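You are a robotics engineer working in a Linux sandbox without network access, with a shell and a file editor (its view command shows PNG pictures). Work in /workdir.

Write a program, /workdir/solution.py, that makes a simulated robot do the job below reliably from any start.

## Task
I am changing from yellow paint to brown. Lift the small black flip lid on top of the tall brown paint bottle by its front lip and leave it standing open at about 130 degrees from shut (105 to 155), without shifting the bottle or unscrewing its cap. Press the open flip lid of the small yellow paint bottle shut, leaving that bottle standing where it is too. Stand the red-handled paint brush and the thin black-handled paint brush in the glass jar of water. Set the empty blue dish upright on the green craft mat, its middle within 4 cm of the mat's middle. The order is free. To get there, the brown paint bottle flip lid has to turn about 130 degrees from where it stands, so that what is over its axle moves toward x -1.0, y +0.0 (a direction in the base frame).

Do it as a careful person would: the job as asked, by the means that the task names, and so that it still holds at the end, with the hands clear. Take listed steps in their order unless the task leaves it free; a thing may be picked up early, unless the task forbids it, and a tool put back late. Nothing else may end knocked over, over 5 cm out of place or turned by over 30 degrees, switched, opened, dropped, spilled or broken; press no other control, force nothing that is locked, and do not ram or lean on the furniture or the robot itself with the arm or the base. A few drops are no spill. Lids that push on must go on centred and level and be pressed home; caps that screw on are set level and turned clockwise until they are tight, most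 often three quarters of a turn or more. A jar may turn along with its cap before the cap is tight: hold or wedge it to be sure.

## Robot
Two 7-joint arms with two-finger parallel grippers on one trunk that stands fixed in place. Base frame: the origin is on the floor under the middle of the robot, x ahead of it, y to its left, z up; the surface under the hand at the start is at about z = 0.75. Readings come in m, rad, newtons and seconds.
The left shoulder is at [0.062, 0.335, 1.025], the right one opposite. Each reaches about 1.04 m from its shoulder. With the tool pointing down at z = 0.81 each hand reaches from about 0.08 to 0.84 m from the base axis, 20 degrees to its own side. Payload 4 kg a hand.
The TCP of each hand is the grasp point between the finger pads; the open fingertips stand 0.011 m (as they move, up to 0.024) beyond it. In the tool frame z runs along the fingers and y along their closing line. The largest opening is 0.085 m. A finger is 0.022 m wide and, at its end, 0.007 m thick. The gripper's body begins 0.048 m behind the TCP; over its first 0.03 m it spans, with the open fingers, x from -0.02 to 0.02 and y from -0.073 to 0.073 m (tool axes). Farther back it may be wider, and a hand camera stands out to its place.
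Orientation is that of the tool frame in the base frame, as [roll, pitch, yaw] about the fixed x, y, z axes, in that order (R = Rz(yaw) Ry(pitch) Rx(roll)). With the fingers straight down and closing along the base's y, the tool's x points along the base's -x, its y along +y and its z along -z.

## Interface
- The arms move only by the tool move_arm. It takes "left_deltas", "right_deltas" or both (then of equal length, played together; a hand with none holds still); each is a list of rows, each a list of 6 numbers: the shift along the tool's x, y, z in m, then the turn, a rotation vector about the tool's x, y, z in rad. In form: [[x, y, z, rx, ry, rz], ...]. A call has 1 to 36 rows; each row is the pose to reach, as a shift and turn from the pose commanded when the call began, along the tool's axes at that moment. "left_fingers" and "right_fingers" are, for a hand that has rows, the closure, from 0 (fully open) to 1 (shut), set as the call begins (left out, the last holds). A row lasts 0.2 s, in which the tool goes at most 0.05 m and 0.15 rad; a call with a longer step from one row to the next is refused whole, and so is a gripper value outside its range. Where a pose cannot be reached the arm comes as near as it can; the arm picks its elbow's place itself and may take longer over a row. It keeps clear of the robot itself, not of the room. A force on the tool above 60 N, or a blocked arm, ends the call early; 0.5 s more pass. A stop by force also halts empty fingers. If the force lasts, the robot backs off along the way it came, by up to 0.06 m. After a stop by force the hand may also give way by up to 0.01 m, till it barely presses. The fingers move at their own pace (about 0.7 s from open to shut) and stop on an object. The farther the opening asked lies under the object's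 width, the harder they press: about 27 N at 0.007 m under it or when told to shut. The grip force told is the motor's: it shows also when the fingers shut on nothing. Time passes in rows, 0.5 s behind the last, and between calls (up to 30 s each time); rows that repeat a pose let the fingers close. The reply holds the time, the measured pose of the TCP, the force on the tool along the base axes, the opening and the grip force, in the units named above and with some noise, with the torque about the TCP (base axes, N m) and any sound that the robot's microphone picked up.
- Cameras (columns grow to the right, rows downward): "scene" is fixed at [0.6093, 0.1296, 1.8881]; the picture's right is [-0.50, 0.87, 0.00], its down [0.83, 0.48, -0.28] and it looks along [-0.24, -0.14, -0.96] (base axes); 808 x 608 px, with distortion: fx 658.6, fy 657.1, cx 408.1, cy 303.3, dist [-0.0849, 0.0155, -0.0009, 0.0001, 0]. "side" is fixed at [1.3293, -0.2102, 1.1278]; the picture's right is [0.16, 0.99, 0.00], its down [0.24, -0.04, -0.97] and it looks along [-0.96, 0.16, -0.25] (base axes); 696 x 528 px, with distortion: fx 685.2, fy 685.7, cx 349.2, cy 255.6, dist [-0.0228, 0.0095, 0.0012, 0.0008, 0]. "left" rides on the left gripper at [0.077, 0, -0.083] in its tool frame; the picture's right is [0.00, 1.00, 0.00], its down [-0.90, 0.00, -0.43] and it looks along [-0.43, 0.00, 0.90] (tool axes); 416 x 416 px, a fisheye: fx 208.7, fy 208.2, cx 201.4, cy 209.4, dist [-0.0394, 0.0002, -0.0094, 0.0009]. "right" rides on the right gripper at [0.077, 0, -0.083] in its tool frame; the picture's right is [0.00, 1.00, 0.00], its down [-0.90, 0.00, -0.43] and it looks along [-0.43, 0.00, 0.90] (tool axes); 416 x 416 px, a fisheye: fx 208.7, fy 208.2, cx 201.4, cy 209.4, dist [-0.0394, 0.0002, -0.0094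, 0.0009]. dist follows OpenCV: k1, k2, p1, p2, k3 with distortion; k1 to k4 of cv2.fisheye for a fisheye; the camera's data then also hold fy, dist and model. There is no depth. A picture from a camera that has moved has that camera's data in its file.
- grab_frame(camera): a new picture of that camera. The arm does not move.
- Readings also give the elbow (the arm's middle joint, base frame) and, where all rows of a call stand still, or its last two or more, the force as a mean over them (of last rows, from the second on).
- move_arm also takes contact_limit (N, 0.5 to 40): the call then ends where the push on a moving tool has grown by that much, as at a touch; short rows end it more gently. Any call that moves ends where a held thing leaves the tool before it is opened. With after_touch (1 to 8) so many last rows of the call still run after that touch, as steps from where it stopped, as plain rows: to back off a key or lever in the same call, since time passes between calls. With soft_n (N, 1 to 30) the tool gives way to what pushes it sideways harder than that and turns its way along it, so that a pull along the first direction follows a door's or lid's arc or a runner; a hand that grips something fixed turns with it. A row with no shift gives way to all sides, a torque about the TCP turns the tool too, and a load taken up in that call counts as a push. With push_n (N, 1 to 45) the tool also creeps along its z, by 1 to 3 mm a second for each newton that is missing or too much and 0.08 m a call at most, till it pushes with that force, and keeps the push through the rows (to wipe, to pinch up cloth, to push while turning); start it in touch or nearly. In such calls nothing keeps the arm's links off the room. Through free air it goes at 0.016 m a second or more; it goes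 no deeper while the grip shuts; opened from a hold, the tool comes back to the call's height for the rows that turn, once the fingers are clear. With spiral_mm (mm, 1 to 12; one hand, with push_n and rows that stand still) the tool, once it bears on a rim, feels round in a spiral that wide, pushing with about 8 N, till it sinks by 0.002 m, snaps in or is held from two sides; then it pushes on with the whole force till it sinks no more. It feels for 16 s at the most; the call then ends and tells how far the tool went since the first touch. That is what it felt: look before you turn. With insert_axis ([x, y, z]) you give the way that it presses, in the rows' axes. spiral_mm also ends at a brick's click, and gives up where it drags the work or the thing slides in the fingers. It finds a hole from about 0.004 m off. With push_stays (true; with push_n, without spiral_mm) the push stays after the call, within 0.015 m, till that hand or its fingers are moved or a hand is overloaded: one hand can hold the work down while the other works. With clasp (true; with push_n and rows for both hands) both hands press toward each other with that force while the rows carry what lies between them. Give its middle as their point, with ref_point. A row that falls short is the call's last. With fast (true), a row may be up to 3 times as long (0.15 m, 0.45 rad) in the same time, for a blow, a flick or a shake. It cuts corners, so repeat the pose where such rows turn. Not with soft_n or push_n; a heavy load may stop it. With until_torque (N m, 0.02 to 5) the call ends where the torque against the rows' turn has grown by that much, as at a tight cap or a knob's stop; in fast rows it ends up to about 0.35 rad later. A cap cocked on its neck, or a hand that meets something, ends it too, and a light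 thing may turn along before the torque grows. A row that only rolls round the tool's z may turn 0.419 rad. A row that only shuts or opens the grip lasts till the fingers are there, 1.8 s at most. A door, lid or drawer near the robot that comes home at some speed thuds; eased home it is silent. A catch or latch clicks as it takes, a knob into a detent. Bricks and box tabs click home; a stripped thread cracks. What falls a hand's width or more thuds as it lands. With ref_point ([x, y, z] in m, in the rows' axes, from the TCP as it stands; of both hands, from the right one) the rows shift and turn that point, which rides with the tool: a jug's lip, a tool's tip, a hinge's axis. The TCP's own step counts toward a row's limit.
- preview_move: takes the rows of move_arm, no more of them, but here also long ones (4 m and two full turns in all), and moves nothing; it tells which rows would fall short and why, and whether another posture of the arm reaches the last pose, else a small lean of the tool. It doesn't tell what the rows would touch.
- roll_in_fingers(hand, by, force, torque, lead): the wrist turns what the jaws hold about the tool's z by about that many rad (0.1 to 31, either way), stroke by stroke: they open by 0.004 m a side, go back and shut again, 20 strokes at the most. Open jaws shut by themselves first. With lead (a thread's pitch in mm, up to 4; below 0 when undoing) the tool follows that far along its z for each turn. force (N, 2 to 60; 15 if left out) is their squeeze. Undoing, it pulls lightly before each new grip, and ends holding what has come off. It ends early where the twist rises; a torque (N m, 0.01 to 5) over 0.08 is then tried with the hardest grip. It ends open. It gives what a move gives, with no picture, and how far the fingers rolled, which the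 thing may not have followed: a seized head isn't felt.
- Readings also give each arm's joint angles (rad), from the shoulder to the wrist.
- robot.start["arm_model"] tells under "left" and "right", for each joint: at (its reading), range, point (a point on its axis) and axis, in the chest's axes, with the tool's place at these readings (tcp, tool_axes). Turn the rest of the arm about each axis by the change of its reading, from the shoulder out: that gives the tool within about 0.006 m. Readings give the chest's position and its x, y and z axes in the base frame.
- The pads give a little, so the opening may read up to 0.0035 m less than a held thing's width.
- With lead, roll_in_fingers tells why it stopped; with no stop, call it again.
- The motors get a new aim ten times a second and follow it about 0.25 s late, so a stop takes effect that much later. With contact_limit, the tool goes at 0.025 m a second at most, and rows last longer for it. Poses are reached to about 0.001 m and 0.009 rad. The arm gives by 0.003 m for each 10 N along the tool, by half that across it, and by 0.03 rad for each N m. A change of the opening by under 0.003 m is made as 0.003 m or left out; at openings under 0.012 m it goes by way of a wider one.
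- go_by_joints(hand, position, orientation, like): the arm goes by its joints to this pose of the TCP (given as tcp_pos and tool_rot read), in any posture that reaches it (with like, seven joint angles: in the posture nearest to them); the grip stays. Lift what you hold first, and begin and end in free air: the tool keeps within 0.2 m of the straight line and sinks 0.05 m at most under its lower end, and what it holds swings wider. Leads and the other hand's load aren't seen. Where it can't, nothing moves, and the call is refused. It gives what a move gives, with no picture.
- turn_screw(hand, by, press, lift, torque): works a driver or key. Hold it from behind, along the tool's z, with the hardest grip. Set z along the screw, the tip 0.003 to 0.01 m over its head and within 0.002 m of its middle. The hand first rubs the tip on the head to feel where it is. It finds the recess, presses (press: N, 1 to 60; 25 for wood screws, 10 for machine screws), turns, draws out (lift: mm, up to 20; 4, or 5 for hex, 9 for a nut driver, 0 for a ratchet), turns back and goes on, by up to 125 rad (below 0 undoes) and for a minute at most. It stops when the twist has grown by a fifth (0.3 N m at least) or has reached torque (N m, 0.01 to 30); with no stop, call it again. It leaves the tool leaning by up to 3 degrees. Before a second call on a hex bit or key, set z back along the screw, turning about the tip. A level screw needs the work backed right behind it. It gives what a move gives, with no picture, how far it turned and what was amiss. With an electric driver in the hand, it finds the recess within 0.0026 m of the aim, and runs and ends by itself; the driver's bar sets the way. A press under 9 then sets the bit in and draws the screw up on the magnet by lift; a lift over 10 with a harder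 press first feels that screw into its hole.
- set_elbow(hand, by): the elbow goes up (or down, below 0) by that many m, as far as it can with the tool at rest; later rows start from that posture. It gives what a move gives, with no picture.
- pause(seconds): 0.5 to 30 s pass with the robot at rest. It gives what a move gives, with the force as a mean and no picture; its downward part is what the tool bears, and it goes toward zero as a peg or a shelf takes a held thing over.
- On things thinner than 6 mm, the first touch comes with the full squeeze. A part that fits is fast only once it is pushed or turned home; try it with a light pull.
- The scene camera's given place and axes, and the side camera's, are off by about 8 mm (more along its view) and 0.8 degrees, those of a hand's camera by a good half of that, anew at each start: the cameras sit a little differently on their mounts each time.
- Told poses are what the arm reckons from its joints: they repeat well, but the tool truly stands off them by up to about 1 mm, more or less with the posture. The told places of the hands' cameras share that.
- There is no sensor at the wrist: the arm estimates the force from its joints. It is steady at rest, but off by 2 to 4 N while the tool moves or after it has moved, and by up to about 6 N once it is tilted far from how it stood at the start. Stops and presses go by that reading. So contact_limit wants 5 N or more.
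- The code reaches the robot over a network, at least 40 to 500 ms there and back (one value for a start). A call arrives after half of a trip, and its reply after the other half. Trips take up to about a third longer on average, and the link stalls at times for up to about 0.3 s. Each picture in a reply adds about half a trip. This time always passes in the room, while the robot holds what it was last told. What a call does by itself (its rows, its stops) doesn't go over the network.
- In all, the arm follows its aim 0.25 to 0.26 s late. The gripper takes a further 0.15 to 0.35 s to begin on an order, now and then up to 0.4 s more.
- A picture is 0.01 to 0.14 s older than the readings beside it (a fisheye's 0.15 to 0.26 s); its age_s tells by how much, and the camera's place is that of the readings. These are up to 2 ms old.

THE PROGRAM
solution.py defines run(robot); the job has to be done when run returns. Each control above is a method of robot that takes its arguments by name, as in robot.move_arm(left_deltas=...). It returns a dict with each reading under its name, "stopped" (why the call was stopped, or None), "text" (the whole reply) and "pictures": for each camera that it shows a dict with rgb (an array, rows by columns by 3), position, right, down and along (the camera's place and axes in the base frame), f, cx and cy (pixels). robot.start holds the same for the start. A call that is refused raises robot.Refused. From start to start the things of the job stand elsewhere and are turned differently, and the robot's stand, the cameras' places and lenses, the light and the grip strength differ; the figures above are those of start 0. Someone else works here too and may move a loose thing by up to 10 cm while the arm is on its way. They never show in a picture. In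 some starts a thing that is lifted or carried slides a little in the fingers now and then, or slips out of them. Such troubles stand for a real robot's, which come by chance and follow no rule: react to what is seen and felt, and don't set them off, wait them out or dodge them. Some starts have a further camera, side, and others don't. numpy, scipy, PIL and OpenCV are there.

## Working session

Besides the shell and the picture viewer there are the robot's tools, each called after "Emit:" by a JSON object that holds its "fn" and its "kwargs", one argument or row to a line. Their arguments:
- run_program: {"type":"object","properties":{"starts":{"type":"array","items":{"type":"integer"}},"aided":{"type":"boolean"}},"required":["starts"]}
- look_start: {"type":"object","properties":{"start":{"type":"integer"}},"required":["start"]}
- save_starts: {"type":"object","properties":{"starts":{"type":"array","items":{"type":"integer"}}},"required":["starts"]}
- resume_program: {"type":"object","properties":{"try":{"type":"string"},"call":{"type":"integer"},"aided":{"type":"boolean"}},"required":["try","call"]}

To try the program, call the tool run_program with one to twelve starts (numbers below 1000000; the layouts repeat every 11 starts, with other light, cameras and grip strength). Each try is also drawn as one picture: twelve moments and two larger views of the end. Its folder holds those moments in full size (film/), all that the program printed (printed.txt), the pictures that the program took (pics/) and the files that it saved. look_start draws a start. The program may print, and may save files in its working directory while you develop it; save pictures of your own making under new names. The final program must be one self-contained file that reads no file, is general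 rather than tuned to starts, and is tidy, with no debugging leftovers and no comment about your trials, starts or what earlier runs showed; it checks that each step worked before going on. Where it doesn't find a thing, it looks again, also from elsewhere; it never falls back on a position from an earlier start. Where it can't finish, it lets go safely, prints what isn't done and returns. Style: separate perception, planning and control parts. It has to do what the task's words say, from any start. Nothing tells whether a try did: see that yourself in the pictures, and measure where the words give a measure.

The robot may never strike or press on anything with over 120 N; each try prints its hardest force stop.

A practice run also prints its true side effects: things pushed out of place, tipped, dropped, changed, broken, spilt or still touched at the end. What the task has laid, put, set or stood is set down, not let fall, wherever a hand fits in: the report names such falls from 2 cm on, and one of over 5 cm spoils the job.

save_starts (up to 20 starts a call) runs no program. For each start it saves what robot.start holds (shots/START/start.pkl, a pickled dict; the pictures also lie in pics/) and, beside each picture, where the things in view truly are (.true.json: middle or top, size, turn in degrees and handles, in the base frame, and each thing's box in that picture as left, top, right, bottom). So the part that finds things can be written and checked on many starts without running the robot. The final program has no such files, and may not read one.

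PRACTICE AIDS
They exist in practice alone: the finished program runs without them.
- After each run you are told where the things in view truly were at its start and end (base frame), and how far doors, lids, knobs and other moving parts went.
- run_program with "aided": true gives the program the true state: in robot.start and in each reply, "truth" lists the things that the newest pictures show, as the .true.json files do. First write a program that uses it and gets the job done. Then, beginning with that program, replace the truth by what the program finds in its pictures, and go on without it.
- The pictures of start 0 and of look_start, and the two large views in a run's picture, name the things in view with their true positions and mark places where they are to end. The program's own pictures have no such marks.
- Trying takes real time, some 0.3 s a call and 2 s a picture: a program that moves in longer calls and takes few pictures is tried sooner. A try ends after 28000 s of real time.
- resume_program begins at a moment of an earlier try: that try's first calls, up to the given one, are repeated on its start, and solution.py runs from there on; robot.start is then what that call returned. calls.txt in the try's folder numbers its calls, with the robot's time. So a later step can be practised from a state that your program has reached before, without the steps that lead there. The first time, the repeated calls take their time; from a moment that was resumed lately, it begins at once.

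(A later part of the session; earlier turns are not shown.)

View /workdir/view/scenes0.png

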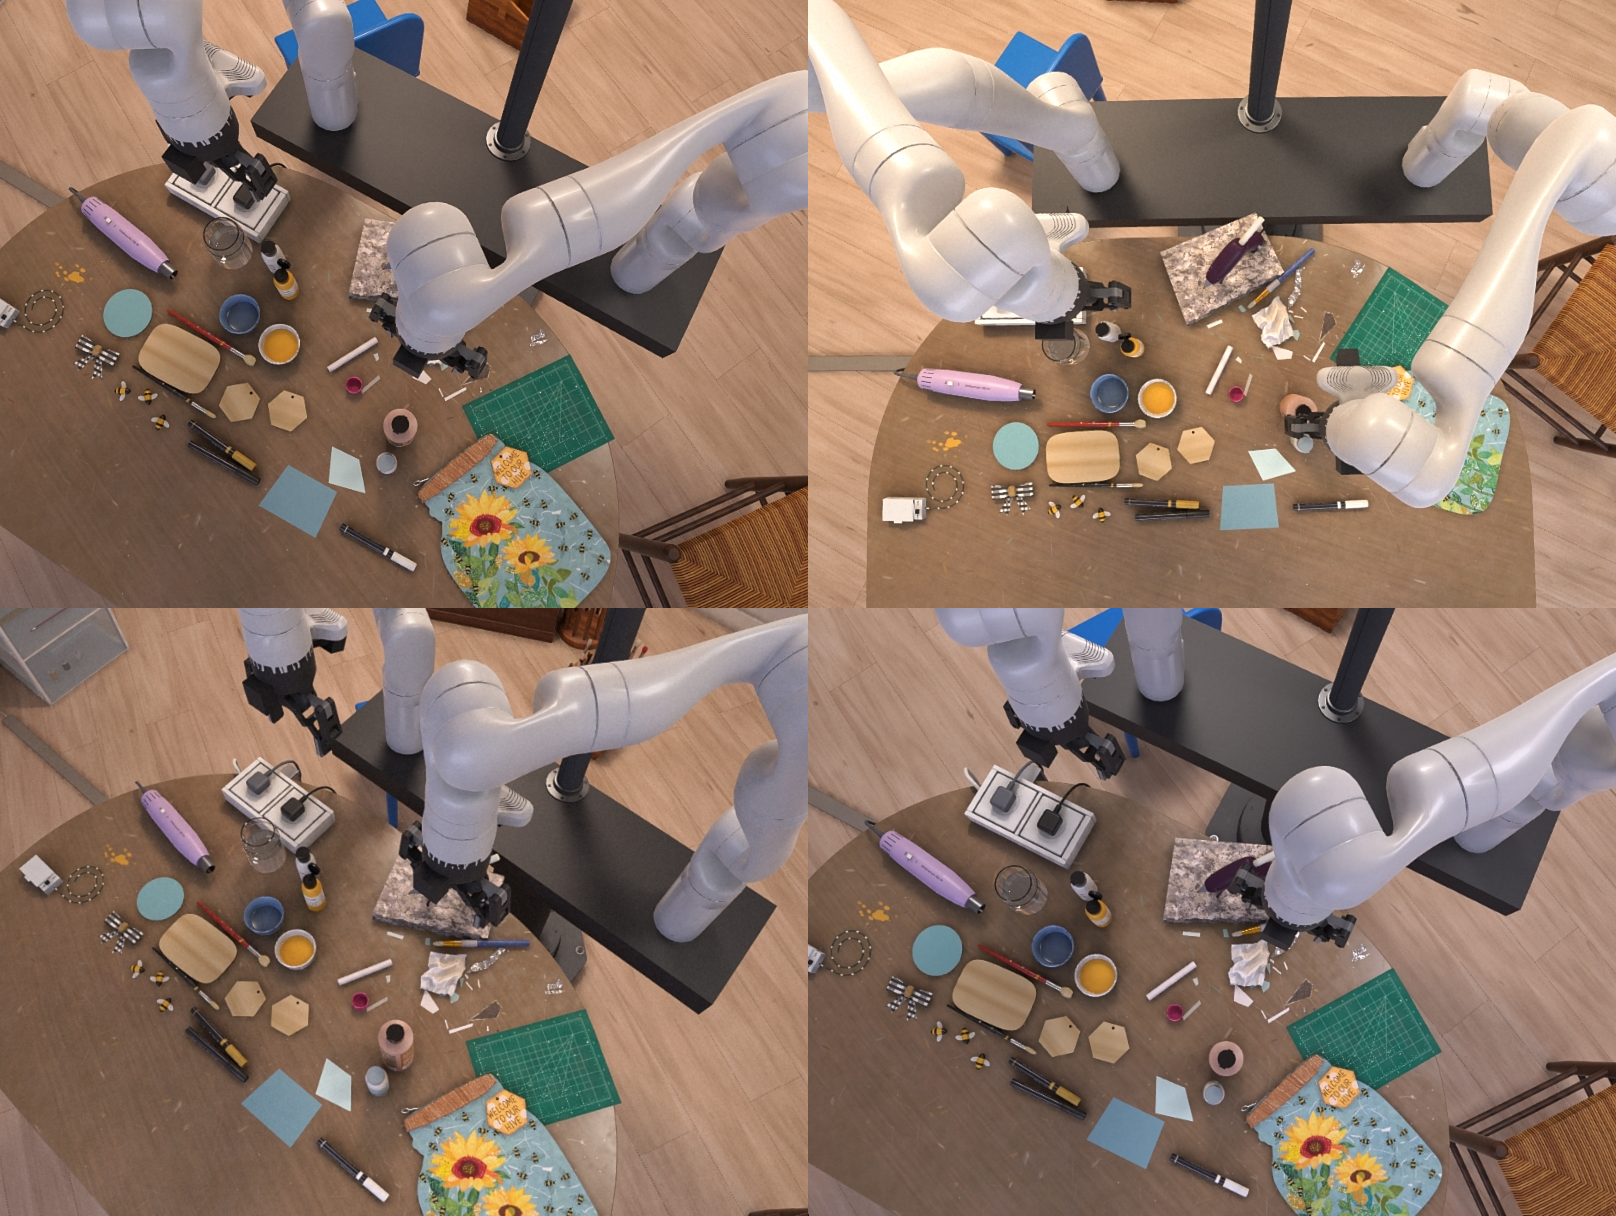

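View /workdir/view/scenes1.png

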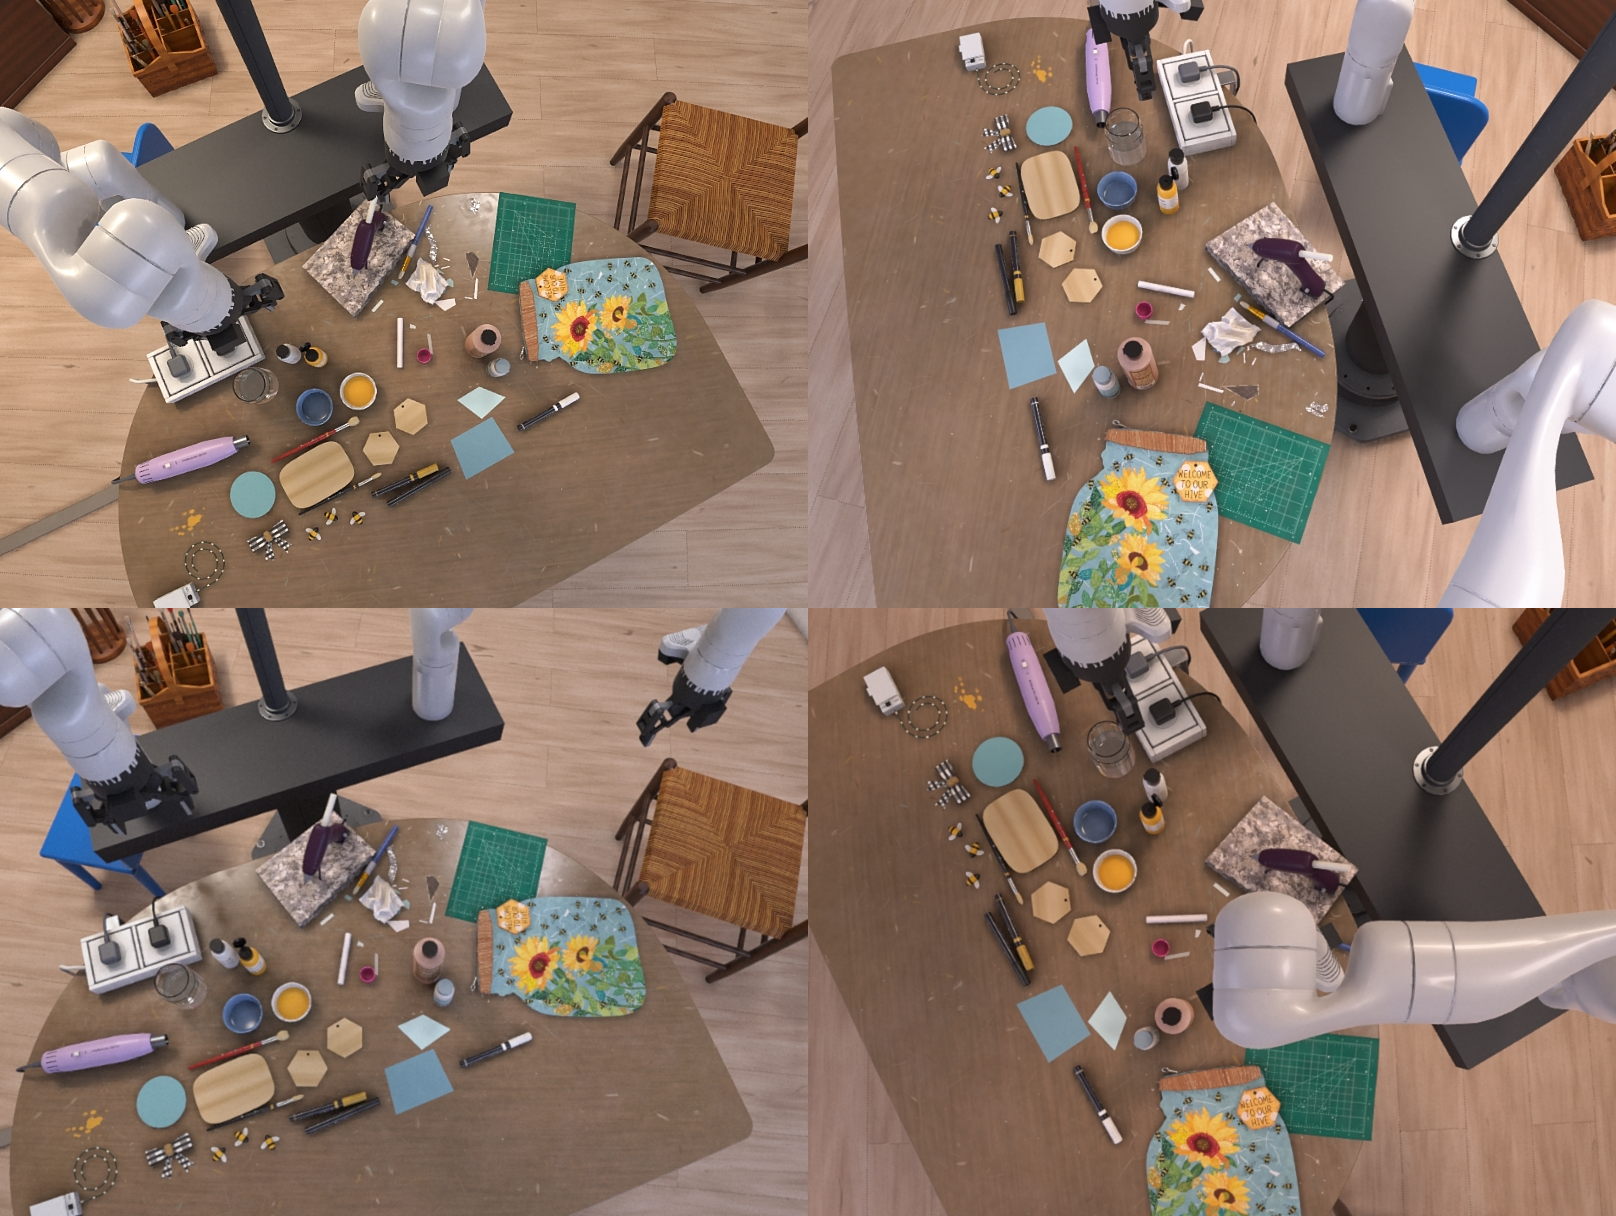

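View /workdir/view/scenes2.png

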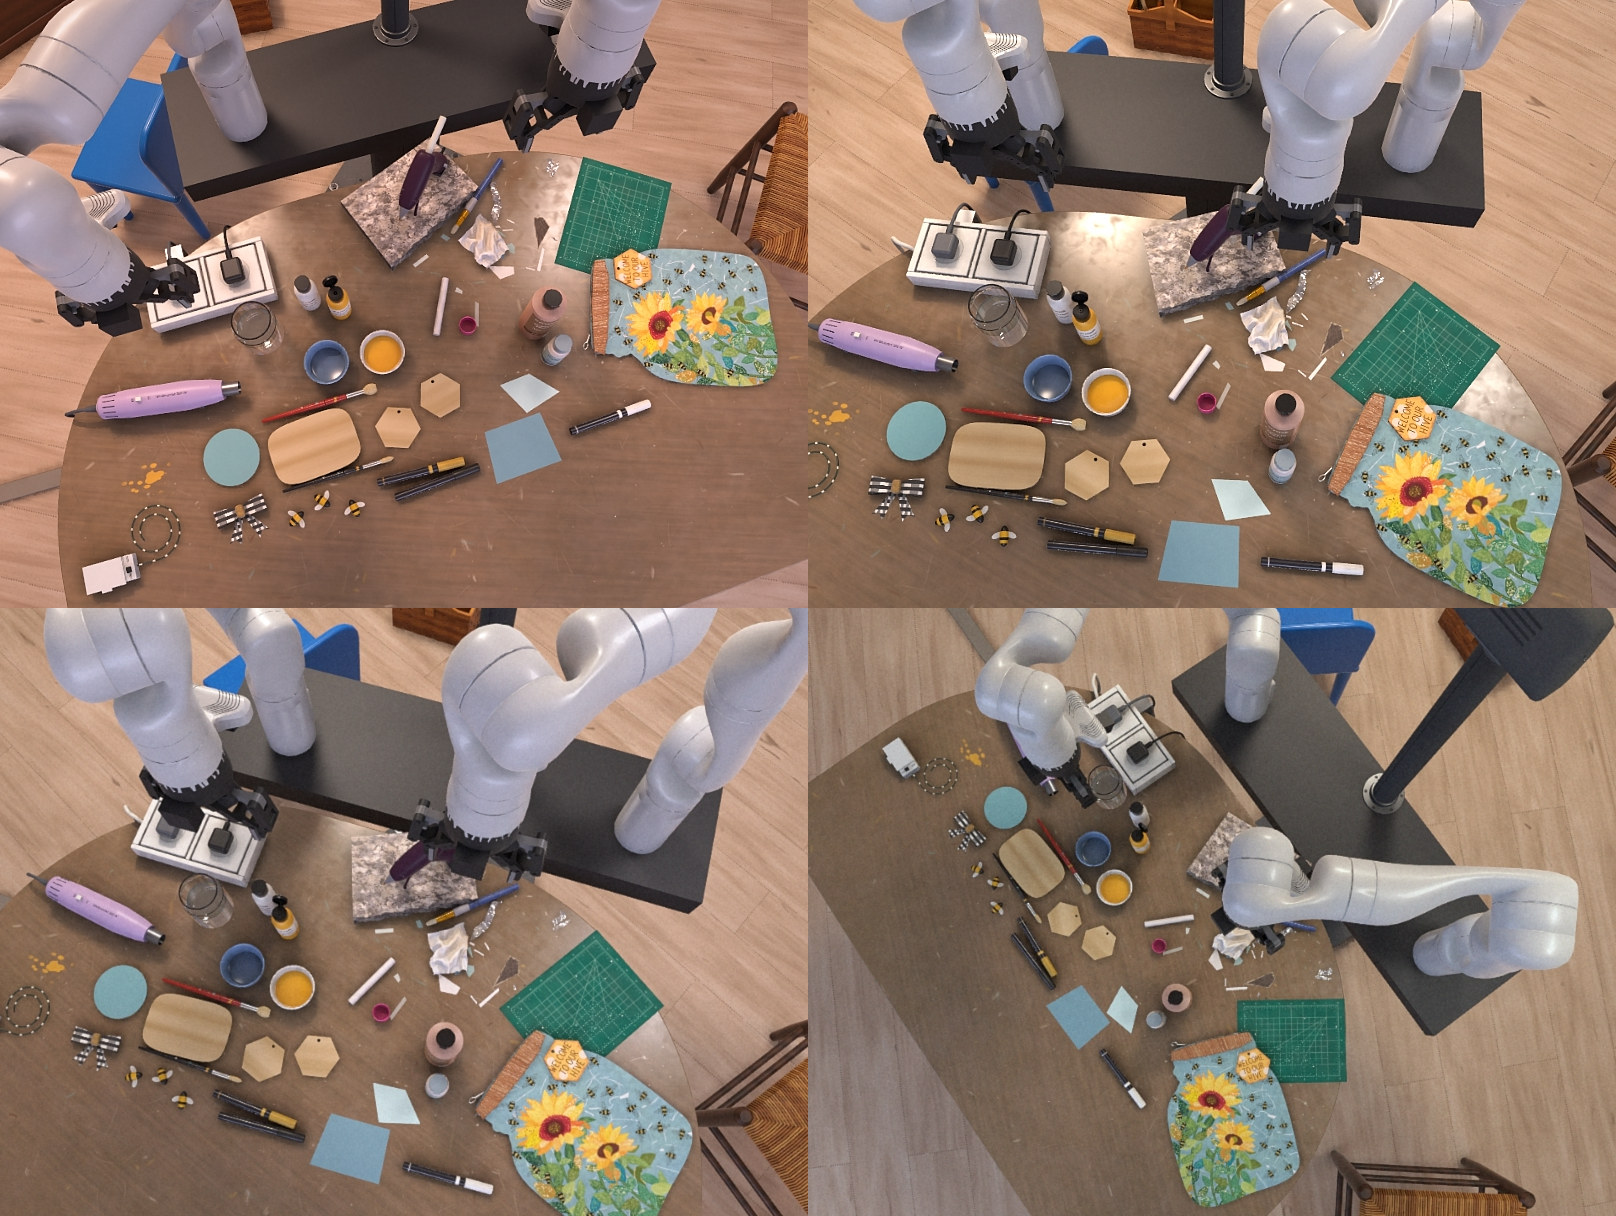

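```bash
cd /workdir; cat > tools/lib.py <<'E'
import numpy as np, cv2, json, pickle
from scipy.spatial.transform import Rotation as Rot
def unit(v):
    v=np.asarray(v,float); return v/np.linalg.norm(v)
def pose(p,R):
    T=np.eye(4); T[:3,:3]=R; T[:3,3]=p; return T
def frame(z,x):
    z=unit(z); x=np.asarray(x,float); x=unit(x-z*(x@z)); return np.column_stack([x,np.cross(z,x),z])
def rotv(v): return Rot.from_rotvec(v).as_matrix()
def tool(az,tilt=0.,roll=0.):
    """fingers lean toward azimuth az by tilt; camera on the side az+180 (below) when roll=0, above when roll=180"""
    a,t=np.radians(az),np.radians(tilt); d=np.array([np.cos(a),np.sin(a),0])
    z=d*np.sin(t)+np.array([0,0,-np.cos(t)]); x=-d*np.cos(t)+np.array([0,0,-np.sin(t)])
    return frame(z,x)@rotv([0,0,np.radians(roll)])
CAM=np.array([0.077,0,-0.083]); LOOK=unit([-0.43,0,0.90])
def look_pose(target,dist,R):
    return pose(np.asarray(target)-R@(LOOK*dist+CAM),R)
class Bot:
    def __init__(s,robot):
        s.r=robot; s.last=robot.start; s.cmd={h:s.meas(h) for h in('left','right')}; s.n=0; s.log=[]
    def meas(s,h,r=None):
        r=r or s.last
        return pose(r[h+'_tcp_pos'],Rot.from_euler('xyz',r[h+'_tool_rot']).as_matrix())
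    def interp(s,A,B,step=0.04,turn=0.12,n=None):
        rv=Rot.from_matrix(A[:3,:3].T@B[:3,:3]).as_rotvec(); d=B[:3,3]-A[:3,3]
        n=n or max(1,int(np.ceil(max(np.linalg.norm(d)/step,np.linalg.norm(rv)/turn))))
        return [pose(A[:3,3]+d*k/n,A[:3,:3]@rotv(rv*k/n)) for k in range(1,n+1)]
    def play(s,h,path,grip=None,**kw):
        while path:
            part,path=path[:36],path[36:]
            inv=np.linalg.inv(s.cmd[h]); rows=[]
            for T in part:
                D=inv@T; rows.append([*map(float,D[:3,3]),*map(float,Rot.from_matrix(D[:3,:3]).as_rotvec())])
            a={h+'_deltas':rows}
            if grip is not None: a[h+'_fingers']=float(grip)
            s.last=s.r.move_arm(**a,**kw)
            s.cmd[h]=part[-1]; M=s.meas(h)
            err=M[:3,3]-part[-1][:3,3]; ang=np.linalg.norm(Rot.from_matrix(M[:3,:3].T@part[-1][:3,:3]).as_rotvec())
            txt=[l for l in s.last['text'].split('\n') if not l.startswith(('left_','right_','time','chest'))]
            print(h,'t%.1f'%s.last['time'],M[:3,3].round(4),'err',(err*1000).round(1),'%.3f'%ang,'F',s.last[h+'_force'],'w',s.last[h+'_grip_width'],s.last[h+'_grip_force'],'q',s.last[h+'_joint angles'],s.last['stopped'],txt,list(s.last['pictures']))
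            if s.last['stopped'] or np.linalg.norm(err)>0.01 or ang>0.05:
                s.cmd[h]=M
                if s.last['stopped']: break
        return s.last
    def go(s,h,*Ts,step=0.04,turn=0.12,grip=None,**kw):
        path=[]; A=s.cmd[h]
        for T in Ts: path+=s.interp(A,T,step,turn); A=T
        return s.play(h,path,grip,**kw)
    def snap(s,cam,name):
        r=s.r.grab_frame(camera=cam); s.last=r
        p=r['pictures'][cam]
        d=dict(p); d['truth']=r.get('truth'); d['read']={k:v for k,v in r.items() if k not in('pictures','truth')}
        pickle.dump(d,open(f'{name}.pkl','wb'))
        return p
    def truth(s,name):
        for t in s.last.get('truth') or []:
            if t['name']==name: return t
E
cat > /tmp/e1.py <<'E'
def run(robot):
    b=Bot(robot)
    print(robot.start.keys()); print(type(robot.start['truth']), str(robot.start['truth'])[:300])
    lid=np.array([0.537,0.101,0.9])
    b.go('left',look_pose(lid,0.16,tool(0)),grip=0); print(b.last['text']); b.snap('left','a0'); print(b.last['text'],b.last.keys())
    b.go('left',look_pose(lid,0.135,tool(-90,30)));b.snap('left','a1')
    b.go('left',look_pose(lid,0.135,tool(-90,55)));b.snap('left','a2'); b.snap('side','a2s')
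    b.go('left',look_pose(lid,0.25,tool(-90,30)),pose([0.45,0.4,1.1],tool(0)))
    y=np.array([0.42,-0.2,0.845])
    b.go('right',look_pose(y,0.18,tool(0)));b.snap('right','b0')
    b.go('right',look_pose(y,0.16,tool(90,20)));b.snap('right','b1')
    b.go('right',look_pose(y,0.15,tool(90,45)));b.snap('right','b2')
    b.go('right',pose([0.5,-0.27,0.95],tool(0)));b.snap('right','b3')
    b.go('right',pose([0.62,-0.27,0.86],tool(0)));b.snap('right','b4')
    b.go('right',pose([0.68,-0.27,0.80],tool(0)));b.snap('right','b5')
    b.go('right',pose([0.68,-0.27,0.80],tool(0)),pose([0.68,-0.27,0.801],tool(0)),grip=1);b.snap('right','b6'); b.snap('side','b6s')
    b.go('right',pose([0.6,-0.27,1.0],tool(0)))
E
cat tools/lib.py /tmp/e1.py > solution.py
```

```text
(no output)
```

Emit:
{"fn": "run_program", "kwargs": {
  "starts": [0],
  "aided": true
}}

```text
start 0: the program ran to its end; ended at 25 s after 24 calls; force stops 0; side effects: none; picture: runs/002_start0/film.png
truly, at the start (base frame, m): brown paint bottle flip lid middle [0.537, 0.101, 0.9], turned to -0.0 degrees (shut 0.0, open 165.0); flat paint brush middle [0.564, -0.275, 0.754], turned -180.0 degrees; brush water jar middle [0.41, -0.329, 0.797], turned 6.0 degrees; round paint brush middle [0.679, -0.275, 0.754], turned -179.0 degrees; blue mixing dish middle [0.505, -0.245, 0.764], turned 90.0 degrees; green craft mat middle [0.403, 0.301, 0.751], turned 145.0 degrees; yellow paint bottle flip lid middle [0.403, -0.203, 0.855], turned to 100.0 degrees (shut 0.0, open 165.0); brown paint bottle cap middle [0.537, 0.101, 0.889], turned 90.0 degrees; brown paint bottle middle [0.537, 0.101, 0.821], turned 90.0 degrees; decoupage glue bottle flip lid middle [0.596, 0.11, 0.842],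 turned to -0.0 degrees (shut 0.0, open 165.0); decoupage glue bottle cap middle [0.595, 0.11, 0.832], turned 98.0 degrees; white paint bottle flip lid middle [0.391, -0.245, 0.846], turned to -0.0 degrees (shut 0.0, open 165.0); loaded glue stick middle [0.237, 0.011, 0.881], slid to 0.0 (shut 0.0, open 0.055); white paint bottle cap middle [0.39, -0.245, 0.835], turned 75.0 degrees; yellow paint bottle cap middle [0.42, -0.2, 0.835], turned 100.0 degrees; decoupage glue bottle middle [0.595, 0.11, 0.793], turned 98.0 degrees
truly, at the end (base frame, m): brown paint bottle flip lid middle [0.537, 0.101, 0.9], turned to -0.0 degrees (shut 0.0, open 165.0); flat paint brush middle [0.564, -0.275, 0.754], turned -180.0 degrees; brush water jar middle [0.41, -0.329, 0.797], turned 6.0 degrees; round paint brush middle [0.679, -0.275, 0.754], turned -179.0 degrees; blue mixing dish middle [0.505, -0.245, 0.764], turned 90.0 degrees; green craft mat middle [0.403, 0.301, 0.751], turned 145.0 degrees; yellow paint bottle flip lid middle [0.403, -0.203, 0.855], turned to 100.0 degrees (shut 0.0, open 165.0); brown paint bottle cap middle [0.537, 0.101, 0.889], turned 90.0 degrees; decoupage glue bottle flip lid middle [0.596, 0.11, 0.842], turned to -0.0 degrees (shut 0.0, open 165.0); decoupage glue bottle cap middle [0.595, 0.11, 0.832], turned 98.0 degrees; brown paint bottle middle [0.537, 0.101, 0.821], turned 90.0 degrees; decoupage glue bottle middle [0.595, 0.11, 0.793], turned 98.0 degrees; grey paper strip middle [0.492, 0.015, 0.75], its own corners [[0.51, 0.006, 0.75], [0.514, 0.011, 0.75], [0.475, 0.024, 0.75], [0.471, 0.019, 0.75]], 100% lying open; pink mixing cup middle [0.509, -0.008, 0.758], turned 90.0 degrees; white paper offcut middle [0.434, 0.083,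 0.75], its own corners [[0.445, 0.072, 0.75], [0.443, 0.098, 0.75], [0.43, 0.102, 0.75], [0.417, 0.06, 0.75]], 100% lying open; pale blue paper middle [0.64, 0.055, 0.75], its own corners [[0.672, 0.04, 0.75], [0.656, 0.103, 0.75], [0.613, 0.065, 0.75], [0.617, 0.013, 0.75]], 100% lying open
truly, parts that move: brown paint bottle flip lid turns from 0 (shut) to 165 (open) degrees: -0 at the start, -0 to -0 on the way, -0 at the end; yellow paint bottle flip lid turns from 0 (shut) to 165 (open) degrees: 100 at the start, 100 to 100 on the way, 100 at the end; decoupage glue bottle flip lid turns from 0 (shut) to 165 (open) degrees: -0 at the start, -0 to -0 on the way, -0 at the end; white paint bottle flip lid turns from 0 (shut) to 165 (open) degrees: -0 at the start, -0 to -0 on the way, -0 at the end; loaded glue stick slides from 0 (shut) to 55 (open) mm: 0 at the start, 0 to 0 on the way, 0 at the end
t t7.5 [0.5377 0.1056 0.9453] err [  87.7 -294.4 -154.7] 1.330 F [-1.6, 0.6, -2.0] w 0.0851 0.0 q [-0.199, 1.693, -2.449, 1.623, 1.642, 1.997, 3.06] None ['left hand out of reach, approached as far as the arm can: row 1 (row 1: joint 7 at its end (1 is at the shoulder); short by 0.037 m and 0.105 rad)', "left joints allow a turn about the tool's z of: [0.0, -6.109]"] []
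right t9.5 [ 0.419  -0.2     0.9242] err [-0.4  0.  -0.2] 0.003 F [-0.2, -1.8, -0.4] w 0.0851 0.0 q [-0.377, 0.534, -1.042, 1.878, 0.534, 1.042, 2.255] None ["right joints allow a turn about the tool's z of: [6.283, -1.571]"] []
right t13.4 [ 0.4193 -0.2129  0.9058] err [-0.7  0.5  0.4] 0.055 F [0.3, 0.0, -1.0] w 0.0851 0.0 q [-0.452, 1.728, -2.412, 2.023, 1.333, 2.047, 3.06] None ['right hand out of reach, approached as far as the arm can: row 14 (row 14: joint 6, 7 at its end (1 is at the shoulder); short by 0.001 m and 0.052 rad)', "right joints allow a turn about the tool's z of: [6.283, 0.0]"] []
right t14.4 [ 0.4177 -0.2128  0.9059] err [-2.3 15.5 15.2] 0.432 F [-0.8, -0.6, -0.3] w 0.0851 0.1 q [-0.459, 1.733, -2.417, 2.028, 1.33, 2.04, 3.061] None ['right hand out of reach, approached as far as the arm can: row 1 (row 1: joint 6, 7 at its end (1 is at the shoulder); short by 0.005 m and 0.087 rad)', "right joints allow a turn about the tool's z of: [6.283, 0.0]"] []
right t17.7 [ 0.4996 -0.2705  0.9499] err [-0.4 -0.5 -0.1] 0.006 F [-0.6, -0.5, -0.9] w 0.0851 0.1 q [-0.586, 1.161, -1.794, 1.635, 1.138, 1.744, 2.004] None ["right joints allow a turn about the tool's z of: [6.283, -1.047]"] []
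right t19.3 [ 0.6203 -0.2698  0.8599] err [ 0.3  0.2 -0.1] 0.007 F [-1.0, -0.4, 0.2] w 0.0851 0.0 q [-0.435, 1.339, -1.625, 1.299, 1.353, 1.682, 2.262] None ["right joints allow a turn about the tool's z of: [6.283, -0.698]"] []
right t20.8 [ 0.6803 -0.2703  0.7999] err [ 0.3 -0.3 -0.1] 0.006 F [0.2, -0.5, 0.1] w 0.0851 0.1 q [-0.346, 1.436, -1.555, 1.073, 1.442, 1.618, 2.412] None ["right joints allow a turn about the tool's z of: [5.585, -0.524]"] []
right t23.1 [ 0.6808 -0.2697  0.8016] err [0.8 0.3 0.6] 0.003 F [0.3, -0.6, -1.4] w 0.0 21.8 q [-0.344, 1.431, -1.552, 1.075, 1.442, 1.616, 2.409] None ["right joints allow a turn about the tool's z of: [5.585, -0.524]"] []
right t25.3 [ 0.5998 -0.271   1.0003] err [-0.2 -1.   0.3] 0.005 F [-0.2, -0.8, -0.8] w 0.0 21.8 q [-0.426, 1.065, -1.607, 1.162, 1.115, 1.791, 2.344] None ["right joints allow a turn about the tool's z of: [5.934, -0.698]"] []
```

```bash
cd /workdir; ls -R runs/002_start0 | head -80; head -c 5000 runs/002_start0/printed.txt; cat runs/002_start0/calls.txt | cut -c1-200 | head -30
```

```text
runs/002_start0:
a0.pkl
a1.pkl
a2.pkl
a2s.pkl
b0.pkl
b1.pkl
b2.pkl
b3.pkl
b4.pkl
b5.pkl
b6.pkl
b6s.pkl
calls.txt
film
film.png
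pics
printed.txt
solution.py

runs/002_start0/film:
00_0s.png
01_0s.png
02_5s.png
03_5s.png
04_13s.png
05_13s.png
06_19s.png
07_19s.png
08_25s.png
09_25s.png
10_25s.png
11_25s.png

runs/002_start0/pics:
000_left.json
000_left.png
000_right.json
000_right.png
000_scene.json
000_scene.png
000_side.json
000_side.png
002_left.json
002_left.png
005_left.json
005_left.png
007_left.json
007_left.png
008_side.json
008_side.png
011_right.json
011_right.png
014_right.json
014_right.png
016_right.json
016_right.png
018_right.json
018_right.png
021_right.json
021_right.png
023_right.json
023_right.png
025_right.json
025_right.png
026_side.json
026_side.png
dict_keys(['stopped', 'text', 'time', 'left_tcp_pos', 'left_tool_rot', 'left_force', 'left_torque', 'left_grip_width', 'left_grip_force', 'left_joint angles', 'left_elbow', 'right_tcp_pos', 'right_tool_rot', 'right_force', 'right_torque', 'right_grip_width', 'right_grip_force', 'right_joint angles', 'right_elbow', 'chest position', 'chest axes', 'truth', 'pictures', 'arm_model'])
<class 'list'> [{'name': 'brown paint bottle flip lid', 'centre': [0.537, 0.101, 0.9], 'handles': [[0.552, 0.101, 0.9]], 'moves': 'turns', 'axis': [0.0, -1.0, 0.0], 'pivot': [0.523, 0.101, 0.896], 'now': -0.0, 'shut_open': [0.0, 165.0]}, {'name': 'flat paint brush', 'centre': [0.564, -0.275, 0.754], 'size': [0.018
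left t1.6 [0.5453 0.1009 0.9614] err [ 0.3 -0.1  0. ] 0.007 F [-0.3, -0.3, -1.6] w 0.0851 0.0 q [0.246, 0.635, -0.347, 1.279, 0.209, 1.265, 2.543] None ["left joints allow a turn about the tool's z of: [1.047, -6.283]"] []
time: 1.6
left_tcp_pos: [0.5453, 0.1009, 0.9614]
left_tool_rot: [-3.14, -0.004, -3.136]
left_force: [-0.3, -0.3, -1.6]
left_torque: [0.25, -0.12, -0.15]
left_grip_width: 0.0851
left_grip_force: 0.0
left_joint angles: [0.246, 0.635, -0.347, 1.279, 0.209, 1.265, 2.543]
left_elbow: [0.3019, 0.2753, 1.3648]
right_tcp_pos: [0.398, -0.2301, 1.1504]
right_tool_rot: [3.141, 0.0, 3.141]
right_force: [0.1, -0.3, 0.0]
right_torque: [-0.01, -0.01, -0.02]
right_grip_width: 0.0851
right_grip_force: 0.1
right_joint angles: [-0.672, 0.272, -1.276, 1.401, 0.262, 1.655, 2.571]
right_elbow: [0.138, -0.4049, 1.4322]
left joints allow a turn about the tool's z of: [1.047, -6.283]
chest position: [0.0002, -0.0, 1.0247]
chest axes: [[1.0, 0.0, 0.0], [0.0, 1.0, 0.0], [0.0, 0.0, 1.0]]
taken dict_keys(['stopped', 'text', 'taken', 'truth', 'pictures'])
left t5.4 [0.5389 0.1036 0.9467] err [ 1.9 -0.5  3.7] 0.311 F [-2.0, 0.5, -2.2] w 0.0851 0.0 q [-0.281, 1.6, -2.278, 1.611, 1.532, 1.836, 3.065] None ['left hand out of reach, approached as far as the arm can: row 12 (row 12: joint 7 at its end (1 is at the shoulder); short by 0.001 m and 0.087 rad)', "left joints allow a turn about the tool's z of: [0.0, -6.283]"] []
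left t6.4 [0.538  0.1046 0.945 ] err [  1.  -17.4   7.3] 0.584 F [-0.7, 1.5, -2.1] w 0.0851 0.2 q [-0.195, 1.691, -2.447, 1.627, 1.648, 1.997, 3.06] None ['left hand out of reach, approached as far as the arm can: row 1 (row 1: joint 7 at its end (1 is at the shoulder); short by 0.003 m and 0.105 rad)', "left joints allow a turn about the tool's z of: [0.0, -6.109]"] []
left t7.5 [0.5377 0.1056 0.9453] err [  87.7 -294.4 -154.7] 1.330 F [-1.6, 0.6, -2.0] w 0.0851 0.0 q [-0.199, 1.693, -2.449, 1.623, 1.642, 1.997, 3.06] None ['left hand out of reach, approached as far as the arm can: row 1 (row 1: joint 7 at its end (1 is at the shoulder); short by 0.037 m and 0.105 rad)', "left joints allow a turn about the tool's z of: [0.0, -6.109]"] []
right t9.5 [ 0.419  -0.2     0.9242] err [-0.4  0.  -0.2] 0.003 F [-0.2, -1.8, -0.4] w 0.0851 0.0 q [-0.377, 0.534, -1.042, 1.878, 0.534, 1.042, 2.255] None ["right joints allow a turn about the tool's z of: [6.283, -1.571]"] []
right t13.4 [ 0.4193 -0.2129  0.9058] err [-0.7  0.5  0.4] 0.055 F [0.3, 0.0, -1.0] w 0.0851 0.0 q [-0.452, 1.728, -2.412, 2.023, 1.333, 2.047, 3.06] None ['right hand out of reach, approached as far as the arm can: row 14 (row 14: joint 6, 7 at its end (1 is at the shoulder); short by 0.001 m and 0.052 rad)', "right joints allow a turn about the tool's z of: [6.283, 0.0]"] []
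right t14.4 [ 0.4177 -0.2128  0.9059] err [-2.3 15.5 15.2] 0.432 F [-0.8, -0.6, -0.3] w 0.0851 0.1 q [-0.459, 1.733, -2.417, 2.028, 1.33, 2.04, 3.061] None ['right hand out of reach, approached as far as the arm can: row 1 (row 1: joint 6, 7 at its end (1 is at the shoulder); short by 0.005 m and 0.087 rad)', "right joints allow a turn about the tool's z of: [6.283, 0.0]"] []
right t17.7 [ 0.4996 -0.2705  0.9499] err [-0.4 -0.5 -0.1] 0.006 F [-0.6, -0.5, -0.9] w 0.0851 0.1 q [-0.586, 1.161, -1.794, 1.635, 1.138, 1.744, 2.004] None ["right joints allow a turn about the tool's z of: [6.283, -1.047]"] []
right t19.3 [ 0.6203 -0.2698  0.8599] err [ 0.3  0.2 -0.1] 0.007 F [-1.0, -0.4, 0.2] w 0.0851 0.0 q [-0.435, 1.339, -1.625, 1.299, 1.353, 1.682, 2.262] None ["right joints allow a turn about the tool's z of: [6.283, -0.698]"] []
right t20.8 [ 0.6803 -0.2703  0.7999] err [ 0.3 -0.3 -0.1] 0.006 F [0.2, -0.5, 0.1] w 0.0851 0.1 q [-0.346, 1.436, -1.555, 1.073, 1.442, 1.618, 2.412] None ["right joints allow a turn about the tool's z of: [5.585, -0.524]"] []
right t23.1 [ 0.6808 -0.2697  0.8016] err [0.8 0.3 0.6] 0.003 F [0.3, -0.6, -1.4] w 0.0 21.8 q [-0.344, 1.431, -1.552, 1.075, 1.442, 1.616, 2.409] None ["right joints allow a turn about the tool's z of: [5.585, -0.524]"] []
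right t25.3 [ 0.5998 -0.271   1.0003] err [-0.2 -1.   0.3] 0.005 F [-0.2, -0.8, -0.8] w 0.0 21.8 q [-0.426, 1.065, -1.607, 1.162, 1.115, 1.791, 2.344] None ["right joints allow a turn about the tool's z of: [5.934, -0.6981 1.6 s move_arm
2 1.8 s grab_frame
3 5.4 s move_arm
4 5.5 s grab_frame
5 6.4 s move_arm
6 6.5 s grab_frame
7 6.7 s grab_frame
8 7.5 s move_arm
9 9.5 s move_arm
10 9.6 s grab_frame
11 13.4 s move_arm
12 13.5 s grab_frame
13 14.4 s move_arm
14 14.5 s grab_frame
15 17.7 s move_arm
16 17.8 s grab_frame
17 19.3 s move_arm
18 19.4 s grab_frame
19 20.8 s move_arm
20 20.9 s grab_frame
21 23.1 s move_arm
22 23.2 s grab_frame
23 23.4 s grab_frame
24 25.3 s move_arm
```

View /workdir/runs/002_start0/film.png

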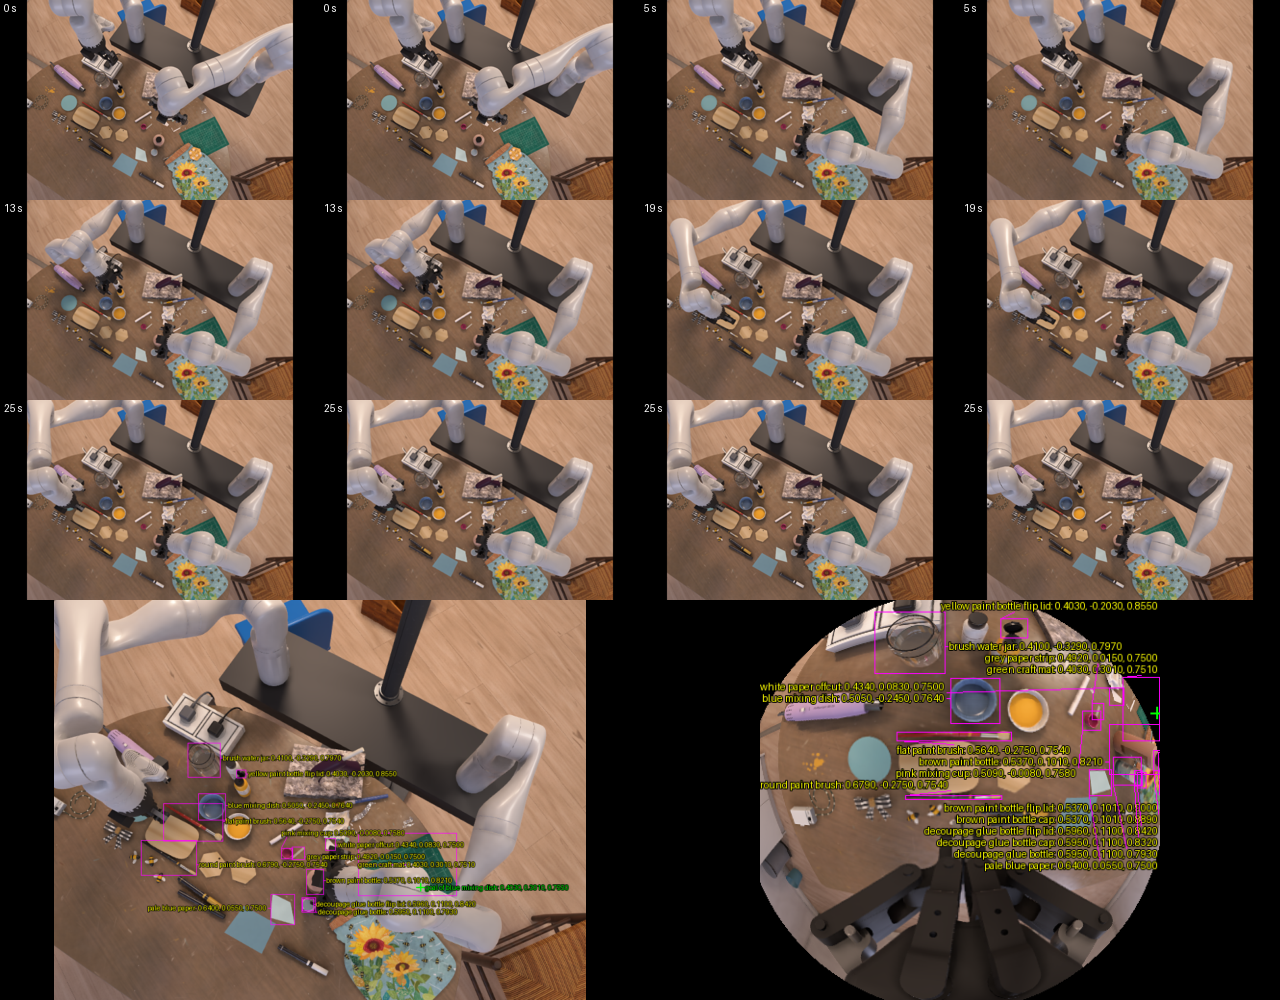

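```bash
cd /workdir; cat > tools/mont.py <<'E'
import sys
from PIL import Image, ImageDraw
def mont(files,out,cols=3,scale=1.0,crop=None):
    ims=[]
    for f in files:
        im=Image.open(f).convert('RGB') if isinstance(f,str) else Image.fromarray(f)
        if crop: im=im.crop(crop)
        im=im.resize((int(im.width*scale),int(im.height*scale)),Image.LANCZOS)
        if isinstance(f,str): ImageDraw.Draw(im).text((2,2),f[-28:],fill=(255,255,0))
        ims.append(im)
    W=max(i.width for i in ims);H=max(i.height for i in ims)
    rows=(len(ims)+cols-1)//cols
    m=Image.new('RGB',(W*cols,H*rows))
    for j,im in enumerate(ims): m.paste(im,((j%cols)*W,(j//cols)*H))
    m.save(out)
if __name__=='__main__':
    out,cols,scale=sys.argv[1],int(sys.argv[2]),float(sys.argv[3])
    fs=sys.argv[4:]; crop=None
    if fs[0].startswith('c='): crop=tuple(map(int,fs[0][2:].split(','))); fs=fs[1:]
    mont(fs,out,cols,scale,crop)
E
P=runs/002_start0/pics; python3 tools/mont.py view/m.png 3 1.3 $P/002_left.png $P/005_left.png $P/007_left.png $P/011_right.png $P/014_right.png $P/018_right.png $P/021_right.png $P/023_right.png $P/025_right.png
python3 tools/mont.py view/m2.png 2 6 c=140,140,270,270 $P/002_left.png $P/005_left.png $P/011_right.png $P/014_right.png
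```

```text
(no output)
```

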